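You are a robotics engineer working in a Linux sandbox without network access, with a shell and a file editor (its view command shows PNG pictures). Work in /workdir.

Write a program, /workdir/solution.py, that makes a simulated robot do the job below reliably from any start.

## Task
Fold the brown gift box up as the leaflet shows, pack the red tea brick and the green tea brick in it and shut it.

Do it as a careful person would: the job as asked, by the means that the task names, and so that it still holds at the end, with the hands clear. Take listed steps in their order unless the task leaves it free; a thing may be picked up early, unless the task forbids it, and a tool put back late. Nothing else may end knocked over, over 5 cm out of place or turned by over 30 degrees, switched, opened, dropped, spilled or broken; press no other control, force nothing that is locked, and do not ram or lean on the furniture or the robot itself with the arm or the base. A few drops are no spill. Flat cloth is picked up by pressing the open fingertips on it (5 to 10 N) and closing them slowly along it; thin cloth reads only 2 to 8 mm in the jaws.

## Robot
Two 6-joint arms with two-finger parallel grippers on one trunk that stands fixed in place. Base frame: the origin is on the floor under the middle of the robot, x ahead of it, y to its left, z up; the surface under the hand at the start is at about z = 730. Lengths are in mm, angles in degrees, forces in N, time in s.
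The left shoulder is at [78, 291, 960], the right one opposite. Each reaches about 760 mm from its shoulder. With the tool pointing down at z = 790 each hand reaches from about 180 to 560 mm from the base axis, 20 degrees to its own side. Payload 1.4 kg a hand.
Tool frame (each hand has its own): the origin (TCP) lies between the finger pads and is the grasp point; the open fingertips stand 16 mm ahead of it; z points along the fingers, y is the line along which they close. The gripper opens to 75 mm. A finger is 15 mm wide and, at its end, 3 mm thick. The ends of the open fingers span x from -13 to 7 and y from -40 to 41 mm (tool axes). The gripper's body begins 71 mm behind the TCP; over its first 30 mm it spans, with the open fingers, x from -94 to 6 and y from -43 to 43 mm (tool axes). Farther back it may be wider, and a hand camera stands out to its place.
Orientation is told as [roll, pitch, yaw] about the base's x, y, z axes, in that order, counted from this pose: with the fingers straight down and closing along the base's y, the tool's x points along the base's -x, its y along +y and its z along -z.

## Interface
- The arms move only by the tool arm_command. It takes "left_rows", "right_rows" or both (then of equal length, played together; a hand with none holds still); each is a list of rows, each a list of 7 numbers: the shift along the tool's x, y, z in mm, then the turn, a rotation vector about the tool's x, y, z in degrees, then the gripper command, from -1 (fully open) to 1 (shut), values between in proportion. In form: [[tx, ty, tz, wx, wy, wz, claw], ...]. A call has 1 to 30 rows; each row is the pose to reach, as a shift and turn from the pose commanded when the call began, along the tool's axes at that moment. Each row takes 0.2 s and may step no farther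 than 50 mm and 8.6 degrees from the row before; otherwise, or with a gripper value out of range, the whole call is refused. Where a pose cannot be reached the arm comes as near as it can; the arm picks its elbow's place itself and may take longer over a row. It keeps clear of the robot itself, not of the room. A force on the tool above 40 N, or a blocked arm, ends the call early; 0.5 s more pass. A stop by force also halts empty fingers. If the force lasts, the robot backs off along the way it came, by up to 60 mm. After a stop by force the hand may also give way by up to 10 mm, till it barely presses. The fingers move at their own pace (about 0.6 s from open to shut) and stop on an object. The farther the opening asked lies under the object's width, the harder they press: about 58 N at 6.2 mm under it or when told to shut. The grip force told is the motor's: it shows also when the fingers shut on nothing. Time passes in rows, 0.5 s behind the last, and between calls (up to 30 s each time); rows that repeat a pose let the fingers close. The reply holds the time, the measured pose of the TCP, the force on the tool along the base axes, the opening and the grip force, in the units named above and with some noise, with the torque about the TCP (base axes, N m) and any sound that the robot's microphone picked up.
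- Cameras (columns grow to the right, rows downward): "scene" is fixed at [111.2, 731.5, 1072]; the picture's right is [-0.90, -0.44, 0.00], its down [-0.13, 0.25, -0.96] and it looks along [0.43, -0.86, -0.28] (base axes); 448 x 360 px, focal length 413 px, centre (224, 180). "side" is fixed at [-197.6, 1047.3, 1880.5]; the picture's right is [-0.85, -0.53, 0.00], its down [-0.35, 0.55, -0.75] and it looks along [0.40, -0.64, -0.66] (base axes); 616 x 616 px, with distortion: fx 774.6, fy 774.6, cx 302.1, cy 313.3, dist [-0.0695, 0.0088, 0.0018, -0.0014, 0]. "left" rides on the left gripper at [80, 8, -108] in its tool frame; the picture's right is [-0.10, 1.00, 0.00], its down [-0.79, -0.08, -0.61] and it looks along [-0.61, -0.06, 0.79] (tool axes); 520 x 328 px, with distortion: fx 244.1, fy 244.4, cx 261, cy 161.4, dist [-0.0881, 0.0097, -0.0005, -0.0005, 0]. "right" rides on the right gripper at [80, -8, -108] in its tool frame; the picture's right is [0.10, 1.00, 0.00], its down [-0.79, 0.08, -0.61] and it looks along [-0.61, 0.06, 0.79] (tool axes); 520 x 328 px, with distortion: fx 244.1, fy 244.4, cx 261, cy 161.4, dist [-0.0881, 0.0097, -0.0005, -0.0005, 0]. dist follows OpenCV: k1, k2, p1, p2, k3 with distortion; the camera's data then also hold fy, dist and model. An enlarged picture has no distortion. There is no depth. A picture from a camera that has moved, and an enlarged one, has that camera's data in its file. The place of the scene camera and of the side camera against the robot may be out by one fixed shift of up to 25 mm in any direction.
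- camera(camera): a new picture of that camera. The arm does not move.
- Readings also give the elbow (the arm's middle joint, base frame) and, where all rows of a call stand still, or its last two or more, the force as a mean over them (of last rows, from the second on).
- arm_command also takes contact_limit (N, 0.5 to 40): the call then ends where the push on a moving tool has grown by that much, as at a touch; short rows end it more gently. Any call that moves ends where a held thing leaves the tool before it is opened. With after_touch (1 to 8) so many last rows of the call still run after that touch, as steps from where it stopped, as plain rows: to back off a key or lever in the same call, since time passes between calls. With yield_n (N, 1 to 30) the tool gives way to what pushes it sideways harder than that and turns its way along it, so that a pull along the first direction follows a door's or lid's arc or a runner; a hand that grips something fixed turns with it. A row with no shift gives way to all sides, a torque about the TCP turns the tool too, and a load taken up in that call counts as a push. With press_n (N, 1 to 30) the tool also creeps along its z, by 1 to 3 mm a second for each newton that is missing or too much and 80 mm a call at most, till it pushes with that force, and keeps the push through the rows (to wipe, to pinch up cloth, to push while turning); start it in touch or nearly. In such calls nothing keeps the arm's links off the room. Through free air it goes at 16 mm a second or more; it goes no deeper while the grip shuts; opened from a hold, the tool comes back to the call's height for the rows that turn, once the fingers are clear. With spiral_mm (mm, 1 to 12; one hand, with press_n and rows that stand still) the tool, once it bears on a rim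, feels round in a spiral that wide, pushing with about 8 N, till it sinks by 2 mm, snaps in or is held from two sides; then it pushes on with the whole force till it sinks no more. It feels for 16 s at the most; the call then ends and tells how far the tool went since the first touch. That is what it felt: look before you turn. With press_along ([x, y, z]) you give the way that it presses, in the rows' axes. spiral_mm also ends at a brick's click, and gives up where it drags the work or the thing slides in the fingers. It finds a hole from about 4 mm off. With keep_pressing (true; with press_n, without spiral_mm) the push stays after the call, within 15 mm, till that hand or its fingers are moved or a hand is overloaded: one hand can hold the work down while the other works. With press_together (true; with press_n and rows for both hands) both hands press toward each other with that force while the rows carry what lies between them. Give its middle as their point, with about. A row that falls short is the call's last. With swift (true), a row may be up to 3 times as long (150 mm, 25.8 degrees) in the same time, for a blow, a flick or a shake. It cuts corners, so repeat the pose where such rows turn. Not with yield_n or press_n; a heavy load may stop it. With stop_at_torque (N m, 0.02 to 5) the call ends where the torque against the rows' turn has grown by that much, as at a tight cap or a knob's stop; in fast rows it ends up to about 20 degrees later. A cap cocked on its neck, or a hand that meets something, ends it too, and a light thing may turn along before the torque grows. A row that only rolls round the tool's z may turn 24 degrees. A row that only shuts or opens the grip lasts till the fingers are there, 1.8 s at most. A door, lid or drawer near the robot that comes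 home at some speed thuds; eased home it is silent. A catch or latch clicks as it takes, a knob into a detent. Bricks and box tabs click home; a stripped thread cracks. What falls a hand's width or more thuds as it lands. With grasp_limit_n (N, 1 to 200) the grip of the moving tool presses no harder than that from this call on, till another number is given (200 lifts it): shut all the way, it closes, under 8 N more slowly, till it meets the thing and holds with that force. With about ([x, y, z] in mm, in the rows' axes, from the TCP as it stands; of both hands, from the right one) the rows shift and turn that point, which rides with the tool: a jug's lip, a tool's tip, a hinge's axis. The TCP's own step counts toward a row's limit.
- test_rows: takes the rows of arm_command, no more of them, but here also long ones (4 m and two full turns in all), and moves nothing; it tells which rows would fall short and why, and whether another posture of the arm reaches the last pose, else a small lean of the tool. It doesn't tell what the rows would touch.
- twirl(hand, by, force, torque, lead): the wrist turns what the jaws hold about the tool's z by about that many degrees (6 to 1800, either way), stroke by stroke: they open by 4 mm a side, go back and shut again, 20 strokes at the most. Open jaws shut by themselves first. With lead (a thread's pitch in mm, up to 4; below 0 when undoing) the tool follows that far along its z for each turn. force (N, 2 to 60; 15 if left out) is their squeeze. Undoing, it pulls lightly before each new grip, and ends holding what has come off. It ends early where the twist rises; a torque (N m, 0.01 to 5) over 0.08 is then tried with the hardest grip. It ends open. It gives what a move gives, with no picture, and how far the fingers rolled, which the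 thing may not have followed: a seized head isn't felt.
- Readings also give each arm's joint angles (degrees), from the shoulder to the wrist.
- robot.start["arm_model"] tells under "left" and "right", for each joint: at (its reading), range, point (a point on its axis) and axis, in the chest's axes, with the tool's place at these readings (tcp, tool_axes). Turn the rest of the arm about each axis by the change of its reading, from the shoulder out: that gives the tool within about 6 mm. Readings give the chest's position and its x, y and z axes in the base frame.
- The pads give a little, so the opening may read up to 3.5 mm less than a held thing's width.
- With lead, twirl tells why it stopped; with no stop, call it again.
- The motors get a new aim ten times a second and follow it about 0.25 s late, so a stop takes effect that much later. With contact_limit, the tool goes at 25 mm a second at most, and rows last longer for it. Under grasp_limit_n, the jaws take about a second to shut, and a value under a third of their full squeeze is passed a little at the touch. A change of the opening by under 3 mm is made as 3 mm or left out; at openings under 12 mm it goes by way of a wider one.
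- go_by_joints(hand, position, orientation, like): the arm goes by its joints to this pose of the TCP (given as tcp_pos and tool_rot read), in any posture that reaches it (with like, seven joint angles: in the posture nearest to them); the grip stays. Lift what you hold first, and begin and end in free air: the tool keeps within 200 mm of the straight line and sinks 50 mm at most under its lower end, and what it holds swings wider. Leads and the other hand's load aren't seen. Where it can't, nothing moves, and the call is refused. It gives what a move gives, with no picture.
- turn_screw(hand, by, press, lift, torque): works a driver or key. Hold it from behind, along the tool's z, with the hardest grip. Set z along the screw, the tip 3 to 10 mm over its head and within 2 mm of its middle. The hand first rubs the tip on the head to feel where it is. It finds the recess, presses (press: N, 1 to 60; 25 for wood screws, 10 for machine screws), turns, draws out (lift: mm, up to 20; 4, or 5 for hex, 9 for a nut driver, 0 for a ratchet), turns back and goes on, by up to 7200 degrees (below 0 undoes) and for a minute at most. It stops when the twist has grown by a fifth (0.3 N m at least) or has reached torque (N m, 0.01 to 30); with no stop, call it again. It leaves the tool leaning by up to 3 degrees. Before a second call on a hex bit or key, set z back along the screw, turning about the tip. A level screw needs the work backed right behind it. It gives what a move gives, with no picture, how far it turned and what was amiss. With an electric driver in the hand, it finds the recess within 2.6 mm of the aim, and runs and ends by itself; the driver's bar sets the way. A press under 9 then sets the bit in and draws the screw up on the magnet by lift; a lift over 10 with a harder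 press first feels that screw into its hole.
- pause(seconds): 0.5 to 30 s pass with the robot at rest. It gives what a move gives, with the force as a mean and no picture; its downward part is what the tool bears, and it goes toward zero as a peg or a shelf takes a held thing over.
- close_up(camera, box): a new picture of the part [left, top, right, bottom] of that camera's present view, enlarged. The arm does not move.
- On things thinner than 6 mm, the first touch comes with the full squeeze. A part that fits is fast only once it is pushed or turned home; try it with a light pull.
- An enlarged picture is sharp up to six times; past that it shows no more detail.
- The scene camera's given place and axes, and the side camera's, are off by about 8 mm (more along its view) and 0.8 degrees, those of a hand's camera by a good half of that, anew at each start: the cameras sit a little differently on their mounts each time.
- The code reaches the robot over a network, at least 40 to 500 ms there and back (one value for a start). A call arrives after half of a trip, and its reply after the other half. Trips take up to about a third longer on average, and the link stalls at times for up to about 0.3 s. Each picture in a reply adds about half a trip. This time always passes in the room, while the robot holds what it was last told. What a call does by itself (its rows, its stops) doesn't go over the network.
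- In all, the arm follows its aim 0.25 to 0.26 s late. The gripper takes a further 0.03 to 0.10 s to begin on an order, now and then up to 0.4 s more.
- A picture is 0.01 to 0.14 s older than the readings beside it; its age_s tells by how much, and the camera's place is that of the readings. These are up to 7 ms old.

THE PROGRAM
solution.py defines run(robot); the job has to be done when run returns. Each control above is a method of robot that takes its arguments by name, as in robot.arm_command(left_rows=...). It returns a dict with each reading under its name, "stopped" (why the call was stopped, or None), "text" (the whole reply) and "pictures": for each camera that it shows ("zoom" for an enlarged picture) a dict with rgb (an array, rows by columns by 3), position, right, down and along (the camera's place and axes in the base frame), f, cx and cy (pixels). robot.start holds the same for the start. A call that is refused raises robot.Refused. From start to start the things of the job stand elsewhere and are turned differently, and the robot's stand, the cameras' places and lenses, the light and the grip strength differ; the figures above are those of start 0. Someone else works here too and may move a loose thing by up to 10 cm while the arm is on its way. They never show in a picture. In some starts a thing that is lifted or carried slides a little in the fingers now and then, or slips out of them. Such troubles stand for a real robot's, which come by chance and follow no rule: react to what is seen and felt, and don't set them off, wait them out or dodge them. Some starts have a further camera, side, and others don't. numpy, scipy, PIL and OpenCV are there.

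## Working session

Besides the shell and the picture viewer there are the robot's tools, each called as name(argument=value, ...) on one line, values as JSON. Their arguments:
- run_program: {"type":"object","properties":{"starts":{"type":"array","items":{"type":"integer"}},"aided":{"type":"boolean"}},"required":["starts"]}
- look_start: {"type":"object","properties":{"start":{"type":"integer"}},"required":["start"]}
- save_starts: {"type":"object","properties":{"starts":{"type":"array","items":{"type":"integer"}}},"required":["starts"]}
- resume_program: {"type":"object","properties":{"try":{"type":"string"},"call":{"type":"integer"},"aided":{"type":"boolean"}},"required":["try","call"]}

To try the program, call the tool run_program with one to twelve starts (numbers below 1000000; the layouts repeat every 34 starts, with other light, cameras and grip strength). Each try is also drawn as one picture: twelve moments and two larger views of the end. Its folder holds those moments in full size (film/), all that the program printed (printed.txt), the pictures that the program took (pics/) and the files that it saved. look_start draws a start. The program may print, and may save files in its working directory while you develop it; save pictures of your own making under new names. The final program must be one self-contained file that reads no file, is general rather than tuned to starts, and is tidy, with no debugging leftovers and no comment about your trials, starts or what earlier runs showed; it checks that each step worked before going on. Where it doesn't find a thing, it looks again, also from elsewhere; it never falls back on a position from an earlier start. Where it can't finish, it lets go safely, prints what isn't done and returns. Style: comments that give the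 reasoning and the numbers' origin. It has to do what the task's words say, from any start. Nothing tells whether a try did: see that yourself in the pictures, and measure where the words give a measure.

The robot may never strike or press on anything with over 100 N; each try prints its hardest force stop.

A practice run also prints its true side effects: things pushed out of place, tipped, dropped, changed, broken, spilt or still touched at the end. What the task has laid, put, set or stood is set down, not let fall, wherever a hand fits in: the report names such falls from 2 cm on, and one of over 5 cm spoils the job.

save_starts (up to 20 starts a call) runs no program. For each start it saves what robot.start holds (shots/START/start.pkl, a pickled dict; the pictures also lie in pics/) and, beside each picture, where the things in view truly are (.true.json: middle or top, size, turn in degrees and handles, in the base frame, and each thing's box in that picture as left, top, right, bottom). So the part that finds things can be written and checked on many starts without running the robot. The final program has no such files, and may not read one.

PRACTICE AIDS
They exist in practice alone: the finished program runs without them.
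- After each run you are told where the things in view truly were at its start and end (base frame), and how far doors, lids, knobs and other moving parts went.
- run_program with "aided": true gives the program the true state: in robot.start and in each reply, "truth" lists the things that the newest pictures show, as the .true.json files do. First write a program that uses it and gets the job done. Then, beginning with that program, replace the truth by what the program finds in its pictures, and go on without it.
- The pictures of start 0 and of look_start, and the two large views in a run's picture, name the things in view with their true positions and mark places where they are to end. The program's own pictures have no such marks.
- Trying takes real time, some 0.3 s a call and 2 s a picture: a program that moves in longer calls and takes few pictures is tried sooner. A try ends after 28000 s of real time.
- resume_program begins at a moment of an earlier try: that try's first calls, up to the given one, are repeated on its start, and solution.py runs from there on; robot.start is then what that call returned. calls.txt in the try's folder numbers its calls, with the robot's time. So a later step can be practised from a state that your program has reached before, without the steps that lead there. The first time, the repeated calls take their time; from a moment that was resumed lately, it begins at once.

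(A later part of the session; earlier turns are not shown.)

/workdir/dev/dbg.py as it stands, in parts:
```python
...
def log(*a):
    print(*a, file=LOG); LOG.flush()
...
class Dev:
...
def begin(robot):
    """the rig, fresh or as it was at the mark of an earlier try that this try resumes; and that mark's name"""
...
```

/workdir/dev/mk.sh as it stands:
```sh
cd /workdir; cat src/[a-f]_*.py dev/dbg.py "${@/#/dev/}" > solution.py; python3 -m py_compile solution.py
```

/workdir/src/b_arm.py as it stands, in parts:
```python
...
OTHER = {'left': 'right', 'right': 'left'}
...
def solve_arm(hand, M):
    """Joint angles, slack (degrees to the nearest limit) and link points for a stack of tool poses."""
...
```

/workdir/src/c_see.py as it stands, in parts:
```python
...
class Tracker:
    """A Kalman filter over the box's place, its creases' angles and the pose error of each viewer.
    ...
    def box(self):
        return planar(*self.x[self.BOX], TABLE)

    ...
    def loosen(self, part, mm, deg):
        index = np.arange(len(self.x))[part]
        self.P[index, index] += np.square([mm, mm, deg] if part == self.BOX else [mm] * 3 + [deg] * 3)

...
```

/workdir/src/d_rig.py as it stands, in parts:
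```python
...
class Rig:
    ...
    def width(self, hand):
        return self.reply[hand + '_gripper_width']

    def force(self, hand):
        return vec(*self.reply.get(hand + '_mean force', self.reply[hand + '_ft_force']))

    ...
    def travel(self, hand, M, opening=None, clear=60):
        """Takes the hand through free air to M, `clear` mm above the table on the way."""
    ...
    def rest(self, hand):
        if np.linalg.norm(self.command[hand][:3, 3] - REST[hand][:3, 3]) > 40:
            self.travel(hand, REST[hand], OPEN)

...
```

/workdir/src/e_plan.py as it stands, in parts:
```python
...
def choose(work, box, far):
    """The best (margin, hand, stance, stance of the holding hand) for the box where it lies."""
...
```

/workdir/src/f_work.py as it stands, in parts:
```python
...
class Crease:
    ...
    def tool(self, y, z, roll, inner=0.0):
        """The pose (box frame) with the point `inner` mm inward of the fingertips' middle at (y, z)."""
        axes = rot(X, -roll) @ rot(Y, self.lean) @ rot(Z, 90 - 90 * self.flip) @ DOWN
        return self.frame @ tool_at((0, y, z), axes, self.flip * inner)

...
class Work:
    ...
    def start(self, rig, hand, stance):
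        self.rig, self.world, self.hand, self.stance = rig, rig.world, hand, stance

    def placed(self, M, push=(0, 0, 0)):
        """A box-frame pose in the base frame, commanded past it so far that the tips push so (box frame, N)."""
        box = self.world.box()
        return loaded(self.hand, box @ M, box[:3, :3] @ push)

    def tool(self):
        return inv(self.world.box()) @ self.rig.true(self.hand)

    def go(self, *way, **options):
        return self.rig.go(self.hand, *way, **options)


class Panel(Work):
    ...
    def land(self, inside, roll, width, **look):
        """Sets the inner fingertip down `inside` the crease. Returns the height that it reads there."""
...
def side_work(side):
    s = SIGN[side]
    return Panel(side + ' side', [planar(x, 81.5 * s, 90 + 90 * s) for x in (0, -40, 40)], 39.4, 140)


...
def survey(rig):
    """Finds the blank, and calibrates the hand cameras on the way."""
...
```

```bash
cd /workdir; grep -v "look\|land" runs/021_start18/log.txt | paste - - | cut -c1-150; grep "look\|land" runs/021_start18/log.txt | head -12; cat runs/021_start8/log.txt runs/021_start6/log.txt
```

```text
cal left 0.47 [1.8 -3.3 4.1]	cal right 0.45 [-0.2 -1.0 -4.4]
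survey 0.8601222323847789	found c7 t3 B[388 52]5 235.60222951269407 665.6854591084177
TRIAL lean0 pre5 r0-3.5 press20 clamp13 | w45.4 g2 F18>21 | 19/43 19/43 19/43 19/43	   rest 5.7
TRIAL lean0 pre1 r0-6.5 press28 clamp9 | w40.5 g0 F26>25 | 18/32 18/32 18/32 18/32	   rest 5.2
TRIAL lean0 pre1 r0-5.0 press28 clamp9 | w39.9 g0 F25>25 | 18/36 18/36 18/36 18/36	   rest 5.7
TRIAL lean0 pre1 r0-5.0 press28 clamp19 | w40.9 g1 F26>26 | 26/36 26/36 27/36 27/36	   rest 10.7
TRIAL lean0 pre5 r0-3.5 press28 clamp19 | w45.1 g5 F25>25 | 30/40 30/40 30/39 29/36	   rest 12.3
TRIAL lean0 pre5 r0-6.5 press20 clamp9 | w44.1 g0 F22>16 | 30/35 30/35 30/35 30/35	   rest 12.5
TRIAL lean0 pre5 r0-5.0 press28 clamp9 | w44.3 g0 F24>25 | 31/37 31/37 31/37 31/37	   rest 13.7
TRIAL lean0 pre1 r0-3.5 press20 clamp19 | w40.9 g4 F16>21 | 32/36 32/36 32/36 32/36	   rest 14.1
TRIAL lean0 pre5 r0-5.0 press28 clamp13 | w43.9 g0 F24>24 | 32/37 32/37 32/37 32/37	   rest 14.5
TRIAL lean-15 pre1 r0-6.5 press28 clamp9 | w40.7 g0 F30>28 | 32/35 32/35 32/35 32/35	   rest 12.8
TRIAL lean-15 pre1 r0-5.0 press28 clamp19 | w40.3 g0 F29>28 | 31/36 31/36 31/36 31/36	   rest 14.5
TRIAL lean-15 pre1 r0-3.5 press28 clamp9 | w41.4 g5 F27>28 | 32/37 32/37 32/37 32/37	   rest 14.6
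TRIAL lean-15 pre5 r0-5.0 press20 clamp13 | w43.7 g0 F23>21 | 32/36 33/36 33/36 33/36	   rest 14.8
TRIAL lean-15 pre1 r0-6.5 press28 clamp13 | w40.3 g0 F27>26 | 28/34 29/34 29/34 29/34	   rest 12.9
TRIAL lean-15 pre5 r0-3.5 press20 clamp19 | w44.5 g1 F23>25 | 31/36 31/36 31/36 31/36	   rest 15.0
TRIAL lean-15 pre1 r0-3.5 press20 clamp9 | w41.4 g3 F23>27 | 32/36 33/36 33/36 33/36	   rest 14.8
TRIAL lean-15 pre1 r0-3.5 press20 clamp19 | w41.2 g1 F23>26 | 32/36 32/36 32/36 32/36	   rest 14.8
TRIAL lean-15 pre5 r0-3.5 press20 clamp19 | w44.9 g1 F23>25 | 33/36 33/36 33/36 33/36	   rest 14.8
TRIAL lean15 pre5 r0-3.5 press28 clamp19 | w44.9 g2 F21>20 | 32/36 32/36 32/36 33/36	   rest 14.8
TRIAL lean15 pre5 r0-6.5 press28 clamp13 | w44.1 g0 F22>19 | 32/35 33/35 33/35 33/35	   rest 13.9
TRIAL lean15 pre1 r0-5.0 press20 clamp9 | w40.5 g0 F17>15 | 31/36 31/36 31/36 31/36	   rest 15.0
TRIAL lean15 pre1 r0-5.0 press20 clamp13 | w40.7 g1 F15>17 | 32/36 32/36 32/36 32/36	   rest 14.9
TRIAL lean15 pre5 r0-6.5 press20 clamp19 | w44.3 g0 F16>14 | 33/33 34/33 34/33 34/33	   rest 15.2
TRIAL lean15 pre5 r0-5.0 press20 clamp19 | w43.9 g0 F16>14 | 34/35 34/34 34/34 34/34	   rest 14.4
TRIAL lean15 pre1 r0-5.0 press20 clamp9 | w40.5 g1 F15>14 | 32/36 32/36 32/36 32/36	   rest 15.6
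TRIAL lean15 pre5 r0-3.5 press28 clamp19 | w45.6 g4 F20>22 | 33/36 33/36 33/36 33/36	   rest 15.5
TRIAL lean15 pre5 r0-3.5 press20 clamp19 | w45.4 g4 F16>16 | 34/35 34/35 34/35 34/35	   rest 15.0
  look left c10 met0.86 box[392.7 54.8 4.7] err[2.8 4.0 1.6 -1.7 -0.3 1.0]
land [1.6 -0.9 -0.0] [7.8 2.8] [1 0 10]
  look left c23 met0.89 box[393.0 56.2 4.7] err[2.7 3.8 1.0 -1.6 -0.4 1.0] LS=-0/6
land [0.4 -1.6 -0.0] [3.3 3.5] [0 0 15]
  look left c35 met0.89 box[392.6 58.4 4.9] err[2.7 3.5 1.1 -1.6 -0.5 0.9] LS=-0/5
land [2.4 -0.6 -0.0] [4.0 3.3] [-0 1 11]
  look left c48 met0.86 box[391.3 60.1 4.6] err[2.9 3.3 0.9 -1.5 -0.6 1.0] LS=-0/6
land [-0.7 -0.6 -0.0] [2.1 2.3] [-0 0 11]
  look left c61 met0.84 box[390.4 63.4 4.2] err[3.0 3.1 0.9 -1.6 -0.6 1.1] LS=-0/11
land [2.0 0.2 -0.0] [8.1 2.4] [-1 0 8]
  look left c73 met0.81 box[390.1 64.2 4.3] err[3.0 3.0 0.8 -1.6 -0.7 1.1] LS=-0/12
land [1.0 -1.6 0.0] [8.0 3.6] [0 0 14]
cal left 0.39 [1.9 -3.9 2.2]
cal right 0.37 [-9.0 -3.1 -1.9]
survey 0.8570176486366418
found c7 t4 B[395 29]9 239.449255636269 675.1070748111262
  look right c10 met0.85 box[400.4 21.1 9.2] err[4.6 -17.2 -0.1 -2.9 0.0 -0.0]
land [-0.9 1.6 -0.0] [8.1 5.8] [2 0 16]
cal left 0.54 [-0.7 -1.4 0.8]
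cal right 0.45 [-2.3 3.6 3.2]
survey 0.8204002492304086
found c7 t4 B[438 -6]7 282.0014172126562 714.9337286717831
  look right c10 met0.92 box[440.7 -1.4 6.7] err[2.2 -4.4 2.1 -0.3 2.5 -4.0]
land [0.3 1.1 -0.0] [3.7 4.5] [2 0 15]
```

```bash
cd /workdir; python3 -c "
import numpy as np
for s in (399,400,401,439,440,441):
    rng=np.random.default_rng(s); print(s,rng.choice([1, 5]), rng.choice([-3.5, -5, -6.5]), rng.choice([20, 28]), rng.choice([9, 13, 19]))"
cat > dev/x2.py <<'E'
def run(robot):
    rig, at = begin(robot)
    survey(rig)
    rng = np.random.default_rng(int(rig.world.x[0]))
    works = [side_work('left'), side_work('right')]
    works.sort(key=lambda w: -choose(w, rig.world.box(), rig.far)[0])
    for w in works:
        m, hand, stance, _ = choose(w, rig.world.box(), rig.far)
        rig.rest(OTHER[hand]); w.start(rig, hand, stance); c = stance.crease; L = w.length; lean = c.lean
        if solve_arm(hand, rig.world.box() @ c.tool(0, 0, 10))[1] < 3: continue
        rig.travel(hand, w.placed(c.tool(5, 40, -5, 26)), 52)
        for r0 in (0.5, -5.5, -0.5, -4.5, -1.5, -3.5, -2.5):
            pre, press, clamp = 6, 26, 12
            floor = w.land(pre + 2, r0, L + pre + 6)
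            at = lambda roll, width, force, above=0, y=pre: w.placed(c.tool(y, floor + above, roll, width / 2), -force * Z)
            w.go(at(r0, L + pre + 6, press * .6, y=pre + 2), (at(r0, L + pre, press), L + pre), step=2.5, hold=1, grasp_limit_n=200); w0 = rig.width(hand); g0 = rig.reply[hand + '_grasp_force']; f = rig.force(hand)[2]
            tq = (rig.world.box() @ c.frame)[:3, 0] @ rig.reply[hand + '_torque']
            w.go((at(r0, L + pre, press), 0), at(r0, L + pre, press), at(r0, L + pre, press), at(r0 + 8, L + pre - 1, press), turn=2.7, hold=0, grasp_limit_n=int(clamp))
            s = f"TRIAL {hand} lean{lean * c.flip} r0{r0} | w{w0} g{g0:.0f} F{f:.0f} T{tq:.2f} | {Dev.truth[w.name]['now']:.1f}/{rig.width(hand):.0f}"
            w.go((at(0, L + pre + 7, 0, 3), L + pre + 7), at(r0, L + pre + 7, 0, 30), grasp_limit_n=200)
            rig.world.loosen(Tracker.BOX, 2, 0.5)
            log(s, 'rest', Dev.truth[w.name]['now'])
E
bash dev/mk.sh x2.py
```

```text
399 5 -6.5 20 19
400 5 -3.5 20 13
401 1 -6.5 20 13
439 1 -6.5 28 13
440 1 -6.5 28 9
441 5 -3.5 20 13
```

run_program(starts=[8,6,14], aided=true)

```text
start 8: the program ran to its end; ended at 283 s after 118 calls; force stops 0; side effects: none; picture: runs/022_start8/film.png
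truly, at the start (base frame, mm): brown gift box middle [395.0, 29.0, 731.0], turned -81.0 degrees; red tea brick middle [366.0, 298.0, 741.0], turned 68.0 degrees; brown gift box inside top [397.0, 29.0, 733.0], turned -81.0 degrees; green tea brick middle [455.0, -181.0, 741.0], turned 143.0 degrees; brown gift box left front ear middle [292.0, 114.0, 731.0], turned to -0.0 degrees (shut 90.0, open 0.0); brown gift box left side middle [379.0, 128.0, 731.0], turned to 0.0 degrees (shut 90.0, open 0.0); brown gift box front wall middle [310.0, 14.0, 731.0], turned to -0.0 degrees (shut 90.0, open 0.0); brown gift box wall top middle [288.0, 11.0, 731.0], turned to -0.0 degrees (shut 90.0, open 0.0); brown gift box inner wall middle [265.0, 7.0, 731.0], turned to 0.0 degrees (shut 90.0, open 0.0); brown gift box left back ear middle [463.0, 142.0, 731.0], turned to 0.0 degrees (shut 90.0, open 0.0); brown gift box back wall middle [480.0, 43.0, 731.0], turned to -0.0 degrees (shut 90.0, open 0.0); brown gift box right front ear middle [326.0, -85.0, 731.0], turned to -0.0 degrees (shut 90.0, open 0.0); brown gift box right side middle [412.0, -71.0, 731.0], turned to 0.0 degrees (shut 90.0, open 0.0); brown gift box left lid wing middle [548.0, 147.0, 731.0], turned to 0.0 degrees (shut 90.0, open 0.0); brown gift box lid middle [560.0, 56.0, 731.0], turned to 0.0 degrees (shut 90.0, open 0.0); brown gift box right back ear middle [496.0, -57.0, 731.0], turned to 0.0 degrees (shut 90.0, open 0.0)
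truly, at the end (base frame, mm): brown gift box middle [390.0, 38.0, 731.0], turned -84.0 degrees; red tea brick middle [366.0, 298.0, 741.0], turned 68.0 degrees; brown gift box inside top [391.0, 38.0, 733.0], turned -84.0 degrees; green tea brick middle [455.0, -181.0, 741.0], turned 143.0 degrees; brown gift box left side middle [379.0, 138.0, 732.0], turned to 0.2 degrees (shut 90.0, open 0.0); brown gift box left front ear middle [292.0, 128.0, 732.0], turned to 0.6 degrees (shut 90.0, open 0.0); brown gift box front wall middle [304.0, 28.0, 732.0], turned to 0.1 degrees (shut 90.0, open 0.0); brown gift box left back ear middle [464.0, 147.0, 732.0], turned to 0.1 degrees (shut 90.0, open 0.0); brown gift box wall top middle [281.0, 26.0, 732.0], turned to -0.0 degrees (shut 90.0, open 0.0); brown gift box inner wall middle [259.0, 23.0, 732.0], turned to -0.0 degrees (shut 90.0, open 0.0); brown gift box back wall middle [475.0, 47.0, 732.0], turned to 0.0 degrees (shut 90.0, open 0.0); brown gift box right side middle [401.0, -63.0, 732.0], turned to 0.9 degrees (shut 90.0, open 0.0); brown gift box left lid wing middle [548.0, 147.0, 732.0], turned to 0.0 degrees (shut 90.0, open 0.0); brown gift box right front ear middle [314.0, -72.0, 732.0], turned to 0.3 degrees (shut 90.0, open 0.0); brown gift box lid middle [556.0, 56.0, 732.0], turned to -0.1 degrees (shut 90.0, open 0.0); brown gift box right back ear middle [486.0, -53.0, 732.0], turned to 0.5 degrees (shut 90.0, open 0.0)
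truly, parts that move: brown gift box left front ear turns from 90 (shut) to 0 (open) degrees: -0 at the start, -0 to 0.6 on the way, 0.6 at the end; brown gift box left side turns from 90 (shut) to 0 (open) degrees: 0 at the start, 0 to 10.2 on the way, 0.2 at the end; brown gift box front wall turns from 90 (shut) to 0 (open) degrees: -0 at the start, -0 to 0.2 on the way, 0.1 at the end; brown gift box wall top turns from 90 (shut) to 0 (open) degrees: -0 at the start, -0 to -0 on the way, -0 at the end; brown gift box inner wall turns from 90 (shut) to 0 (open) degrees: 0 at the start, 0 to 0 on the way, -0 at the end; brown gift box left back ear turns from 90 (shut) to 0 (open) degrees: 0 at the start, 0 to 0.1 on the way, 0.1 at the end; brown gift box back wall turns from 90 (shut) to 0 (open) degrees: -0 at the start, -0 to 0.2 on the way, 0 at the end; brown gift box right front ear turns from 90 (shut) to 0 (open) degrees: -0 at the start, -0 to 0.3 on the way, 0.3 at the end

start 6: the program ran to its end; ended at 254 s after 117 calls; force stops 0; side effects: none; picture: runs/022_start6/film.png
truly, at the start (base frame, mm): brown gift box middle [438.0, -6.0, 731.0], turned -83.0 degrees; red tea brick middle [466.0, 278.0, 741.0], turned 69.0 degrees; brown gift box inside top [440.0, -5.0, 733.0], turned -83.0 degrees; green tea brick middle [524.0, -189.0, 741.0], turned 30.0 degrees; brown gift box left front ear middle [340.0, 84.0, 731.0], turned to -0.0 degrees (shut 90.0, open 0.0); brown gift box inner wall middle [308.0, -21.0, 731.0], turned to 0.0 degrees (shut 90.0, open 0.0); brown gift box wall top middle [330.0, -18.0, 731.0], turned to -0.0 degrees (shut 90.0, open 0.0); brown gift box front wall middle [353.0, -16.0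, 731.0], turned to -0.0 degrees (shut 90.0, open 0.0); brown gift box left side middle [427.0, 95.0, 731.0], turned to 0.0 degrees (shut 90.0, open 0.0); brown gift box right front ear middle [363.0, -116.0, 731.0], turned to -0.0 degrees (shut 90.0, open 0.0); brown gift box left back ear middle [512.0, 104.0, 731.0], turned to 0.0 degrees (shut 90.0, open 0.0); brown gift box right side middle [450.0, -106.0, 731.0], turned to 0.0 degrees (shut 90.0, open 0.0); brown gift box back wall middle [524.0, 4.0, 731.0], turned to -0.0 degrees (shut 90.0, open 0.0); brown gift box right back ear middle [535.0, -96.0, 731.0], turned to 0.0 degrees (shut 90.0, open 0.0); brown gift box left lid wing middle [596.0, 105.0, 731.0], turned to 0.0 degrees (shut 90.0, open 0.0)
truly, at the end (base frame, mm): brown gift box middle [430.0, -5.0, 732.0], turned -84.0 degrees; red tea brick middle [466.0, 278.0, 741.0], turned 69.0 degrees; brown gift box inside top [432.0, -5.0, 733.0], turned -84.0 degrees; green tea brick middle [524.0, -189.0, 741.0], turned 30.0 degrees; brown gift box left side middle [419.0, 96.0, 732.0], turned to 0.1 degrees (shut 90.0, open 0.0); brown gift box left front ear middle [332.0, 86.0, 732.0], turned to 0.4 degrees (shut 90.0, open 0.0); brown gift box front wall middle [344.0, -14.0, 732.0], turned to 0.2 degrees (shut 90.0, open 0.0); brown gift box wall top middle [322.0, -17.0, 732.0], turned to -0.0 degrees (shut 90.0, open 0.0); brown gift box left back ear middle [504.0, 105.0, 732.0], turned to 0.5 degrees (shut 90.0, open 0.0); brown gift box inner wall middle [299.0, -19.0, 732.0], turned to -0.0 degrees (shut 90.0, open 0.0); brown gift box back wall middle [516.0, 5.0, 732.0], turned to -0.0 degrees (shut 90.0, open 0.0); brown gift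 box right side middle [441.0, -105.0, 732.0], turned to 0.1 degrees (shut 90.0, open 0.0); brown gift box right front ear middle [354.0, -115.0, 732.0], turned to 0.1 degrees (shut 90.0, open 0.0); brown gift box left lid wing middle [589.0, 105.0, 732.0], turned to 0.1 degrees (shut 90.0, open 0.0); brown gift box lid middle [596.0, 14.0, 732.0], turned to -0.0 degrees (shut 90.0, open 0.0); brown gift box right back ear middle [526.0, -96.0, 732.0], turned to 0.1 degrees (shut 90.0, open 0.0)
truly, parts that move: brown gift box left front ear turns from 90 (shut) to 0 (open) degrees: -0 at the start, -0 to 0.4 on the way, 0.4 at the end; brown gift box inner wall turns from 90 (shut) to 0 (open) degrees: 0 at the start, 0 to 0 on the way, -0 at the end; brown gift box wall top turns from 90 (shut) to 0 (open) degrees: -0 at the start, -0 to -0 on the way, -0 at the end; brown gift box front wall turns from 90 (shut) to 0 (open) degrees: -0 at the start, -0 to 0.2 on the way, 0.2 at the end; brown gift box left side turns from 90 (shut) to 0 (open) degrees: 0 at the start, 0 to 10.8 on the way, 0.1 at the end; brown gift box right front ear turns from 90 (shut) to 0 (open) degrees: -0 at the start, -0 to 0.2 on the way, 0.1 at the end; brown gift box left back ear turns from 90 (shut) to 0 (open) degrees: 0 at the start, 0 to 0.5 on the way, 0.5 at the end; brown gift box right side turns from 90 (shut) to 0 (open) degrees: 0 at the start, 0 to 10.2 on the way, 0.1 at the end

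start 14: the program ran to its end; ended at 268 s after 121 calls; force stops 1, the hardest at 40 N; side effects: none; picture: runs/022_start14/film.png
truly, at the start (base frame, mm): brown gift box middle [387.0, -16.0, 731.0], turned -99.0 degrees; red tea brick middle [440.0, 174.0, 741.0], turned 128.0 degrees; brown gift box inside top [389.0, -16.0, 733.0], turned -99.0 degrees; green tea brick middle [469.0, -233.0, 741.0], turned 61.0 degrees; brown gift box right front ear middle [286.0, -102.0, 731.0], turned to -0.0 degrees (shut 90.0, open 0.0); brown gift box right side middle [372.0, -116.0, 731.0], turned to 0.0 degrees (shut 90.0, open 0.0); brown gift box front wall middle [302.0, -3.0, 731.0], turned to -0.0 degrees (shut 90.0, open 0.0); brown gift box wall top middle [280.0, 1.0, 731.0], turned to -0.0 degrees (shut 90.0, open 0.0); brown gift box right back ear middle [457.0, -128.0, 731.0], turned to 0.0 degrees (shut 90.0, open 0.0); brown gift box inner wall middle [257.0, 4.0, 731.0], turned to 0.0 degrees (shut 90.0, open 0.0); brown gift box back wall middle [473.0, -29.0, 731.0], turned to -0.0 degrees (shut 90.0, open 0.0); brown gift box right lid wing middle [542.0, -132.0, 731.0], turned to 0.0 degrees (shut 90.0, open 0.0); brown gift box left front ear middle [316.0, 97.0, 731.0], turned to -0.0 degrees (shut 90.0, open 0.0); brown gift box left side middle [403.0, 84.0, 731.0], turned to 0.0 degrees (shut 90.0, open 0.0); brown gift box lid middle [553.0, -41.0, 731.0], turned to 0.0 degrees (shut 90.0, open 0.0); brown gift box left back ear middle [487.0, 71.0, 731.0], turned to 0.0 degrees (shut 90.0, open 0.0)
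truly, at the end (base frame, mm): brown gift box middle [379.0, -24.0, 731.0], turned -101.0 degrees; red tea brick middle [440.0, 174.0, 741.0], turned 128.0 degrees; brown gift box inside top [381.0, -24.0, 733.0], turned -101.0 degrees; green tea brick middle [469.0, -233.0, 741.0], turned 61.0 degrees; brown gift box right side middle [360.0, -123.0, 732.0], turned to 0.3 degrees (shut 90.0, open 0.0); brown gift box right front ear middle [274.0, -106.0, 732.0], turned to 0.2 degrees (shut 90.0, open 0.0); brown gift box right back ear middle [444.0, -139.0, 732.0], turned to 0.5 degrees (shut 90.0, open 0.0); brown gift box front wall middle [294.0, -8.0, 732.0], turned to 0.1 degrees (shut 90.0, open 0.0); brown gift box back wall middle [464.0, -40.0, 732.0], turned to 0.1 degrees (shut 90.0, open 0.0); brown gift box wall top middle [272.0, -3.0, 732.0], turned to -0.0 degrees (shut 90.0, open 0.0); brown gift box inner wall middle [250.0, 1.0, 732.0], turned to -0.0 degrees (shut 90.0, open 0.0); brown gift box right lid wing middle [528.0, -146.0, 732.0], turned to 0.1 degrees (shut 90.0, open 0.0); brown gift box lid middle [543.0, -56.0, 732.0], turned to -0.1 degrees (shut 90.0, open 0.0); brown gift box left side middle [398.0, 75.0, 732.0], turned to 0.1 degrees (shut 90.0, open 0.0); brown gift box left front ear middle [312.0, 92.0, 732.0], turned to 0.3 degrees (shut 90.0, open 0.0); brown gift box left back ear middle [482.0, 59.0, 732.0], turned to 0.1 degrees (shut 90.0, open 0.0)
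truly, parts that move: brown gift box right front ear turns from 90 (shut) to 0 (open) degrees: -0 at the start, -0 to 0.2 on the way, 0.2 at the end; brown gift box right side turns from 90 (shut) to 0 (open) degrees: 0 at the start, 0 to 10.9 on the way, 0.3 at the end; brown gift box front wall turns from 90 (shut) to 0 (open) degrees: -0 at the start, -0 to 0.3 on the way, 0.1 at the end; brown gift box wall top turns from 90 (shut) to 0 (open) degrees: -0 at the start, -0 to -0 on the way, -0 at the end; brown gift box right back ear turns from 90 (shut) to 0 (open) degrees: 0 at the start, 0 to 0.5 on the way, 0.5 at the end; brown gift box inner wall turns from 90 (shut) to 0 (open) degrees: 0 at the start, 0 to 0 on the way, -0 at the end; brown gift box back wall turns from 90 (shut) to 0 (open) degrees: -0 at the start, -0 to 0.2 on the way, 0.1 at the end; brown gift box right lid wing turns from 90 (shut) to 0 (open) degrees: 0 at the start, 0 to 0.1 on the way, 0.1 at the end
```

```bash
cd /workdir; grep -h "TRIAL\|#" runs/022_*/log.txt | cut -c1-150
```

```text
TRIAL left lean-8 r00.5 | w46.2 g3 F23 T0.31 | 0.1/10 rest 0.2
TRIAL left lean-8 r0-5.5 | w44.7 g0 F24 T-0.62 | 7.5/35 rest 0.1
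TRIAL left lean-8 r0-0.5 | w47.4 g12 F24 T0.44 | 9.7/47 rest 0.1
TRIAL left lean-8 r0-4.5 | w45.6 g0 F23 T-0.53 | 7.4/40 rest 0.2
TRIAL left lean-8 r0-1.5 | w47.7 g13 F24 T0.56 | 10.3/47 rest 0.1
TRIAL left lean-8 r0-3.5 | w45.6 g2 F24 T-0.42 | 8.1/43 rest 0.2
TRIAL left lean-8 r0-2.5 | w46.5 g4 F24 T0.14 | 8.9/44 rest 0.1
TRIAL right lean-15 r00.5 | w46.2 g3 F26 T0.57 | 0.8/27 rest 0.8
  # 80 ['stopped in row 1 (right hand): the force on the tool passed its limit at 40 N (the readings are from after the stop); the commanded pose is n
TRIAL right lean-15 r0-5.5 | w44.7 g0 F28 T-0.71 | 0.1/36 rest 0.1
TRIAL right lean-15 r0-0.5 | w46.5 g6 F28 T0.61 | 9.7/46 rest 0.4
TRIAL right lean-15 r0-4.5 | w45.9 g1 F37 T-0.68 | 8.1/41 rest 0.9
TRIAL right lean-15 r0-1.5 | w47.4 g10 F30 T0.37 | 10.9/46 rest 0.2
TRIAL right lean-15 r0-3.5 | w46.2 g4 F30 T-0.44 | 8.5/43 rest 0.7
TRIAL right lean-15 r0-2.5 | w46.5 g6 F30 T0.30 | 9.8/44 rest 0.3
TRIAL right lean-15 r00.5 | w48.3 g12 F26 T0.59 | 0.7/26 rest 0.7
TRIAL right lean-15 r0-5.5 | w44.5 g0 F25 T-0.55 | 7.5/35 rest 0.1
TRIAL right lean-15 r0-0.5 | w47.0 g5 F27 T0.60 | 10.2/46 rest 0.1
TRIAL right lean-15 r0-4.5 | w45.1 g0 F28 T-0.56 | 7.2/40 rest 0.5
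TRIAL right lean-15 r0-1.5 | w47.0 g8 F25 T0.27 | 10.0/47 rest 0.1
TRIAL right lean-15 r0-3.5 | w45.8 g1 F29 T-0.42 | 8.0/42 rest 0.3
TRIAL right lean-15 r0-2.5 | w46.2 g3 F25 T-0.06 | 8.9/45 rest 0.1
TRIAL left lean-15 r00.5 | w46.4 g4 F27 T0.42 | 0.1/14 rest 0.1
TRIAL left lean-15 r0-5.5 | w44.7 g0 F29 T-0.58 | 7.5/35 rest 0.1
TRIAL left lean-15 r0-0.5 | w46.8 g7 F28 T0.74 | 10.1/46 rest 0.1
TRIAL left lean-15 r0-4.5 | w45.4 g0 F29 T-0.31 | 8.1/40 rest 0.4
TRIAL left lean-15 r0-1.5 | w47.7 g13 F26 T0.71 | 10.8/47 rest 0.1
TRIAL left lean-15 r0-3.5 | w45.6 g2 F28 T-0.22 | 8.6/44 rest 0.2
TRIAL left lean-15 r0-2.5 | w46.2 g7 F29 T0.00 | 9.6/46 rest 0.1
TRIAL right lean-15 r00.5 | w48.0 g11 F23 T0.52 | 10.5/48 rest 0.2
TRIAL right lean-15 r0-5.5 | w45.0 g0 F27 T-0.64 | 0.0/8 rest 0.0
TRIAL right lean-15 r0-0.5 | w46.8 g8 F25 T0.05 | 9.8/46 rest 0.3
TRIAL right lean-15 r0-4.5 | w45.0 g0 F27 T-0.65 | 6.5/33 rest 0.0
TRIAL right lean-15 r0-1.5 | w45.6 g3 F27 T-0.27 | 8.5/44 rest 0.6
TRIAL right lean-15 r0-3.5 | w45.3 g0 F26 T-0.63 | 7.3/37 rest 0.9
TRIAL right lean-15 r0-2.5 | w44.7 g0 F26 T-0.61 | 8.4/38 rest 0.9
TRIAL left lean-15 r00.5 | w47.4 g8 F27 T0.58 | 0.4/22 rest 0.4
TRIAL left lean-15 r0-5.5 | w45.0 g0 F30 T-0.78 | 6.8/34 rest 0.1
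TRIAL left lean-15 r0-0.5 | w46.8 g6 F27 T0.48 | 9.6/46 rest 0.1
TRIAL left lean-15 r0-4.5 | w44.7 g0 F29 T-0.73 | 7.5/38 rest 0.7
TRIAL left lean-15 r0-1.5 | w46.8 g9 F28 T0.29 | 10.2/46 rest 0.1
TRIAL left lean-15 r0-3.5 | w45.6 g2 F28 T-0.33 | 8.2/42 rest 0.4
TRIAL left lean-15 r0-2.5 | w45.9 g5 F29 T-0.39 | 8.6/44 rest 0.2
```

```bash
cd /workdir; wc -l src/* dev/*.py
```

```text
  134 src/a_geom.py
  107 src/b_arm.py
  363 src/c_see.py
  185 src/d_rig.py
   35 src/e_plan.py
  190 src/f_work.py
   74 dev/dbg.py
   21 dev/e1.py
   17 dev/e10.py
   20 dev/e2.py
   20 dev/e3.py
   19 dev/e4.py
   20 dev/e5.py
   38 dev/e6.py
   64 dev/e7.py
   16 dev/e8.py
   23 dev/e9.py
   71 dev/f1.py
   31 dev/kin.py
   87 dev/lib0.py
  108 dev/lib1.py
   30 dev/model.py
   15 dev/mont.py
   18 dev/off.py
   28 dev/tips.py
   76 dev/vis0.py
   11 dev/x1.py
   22 dev/x2.py
 1843 total
```

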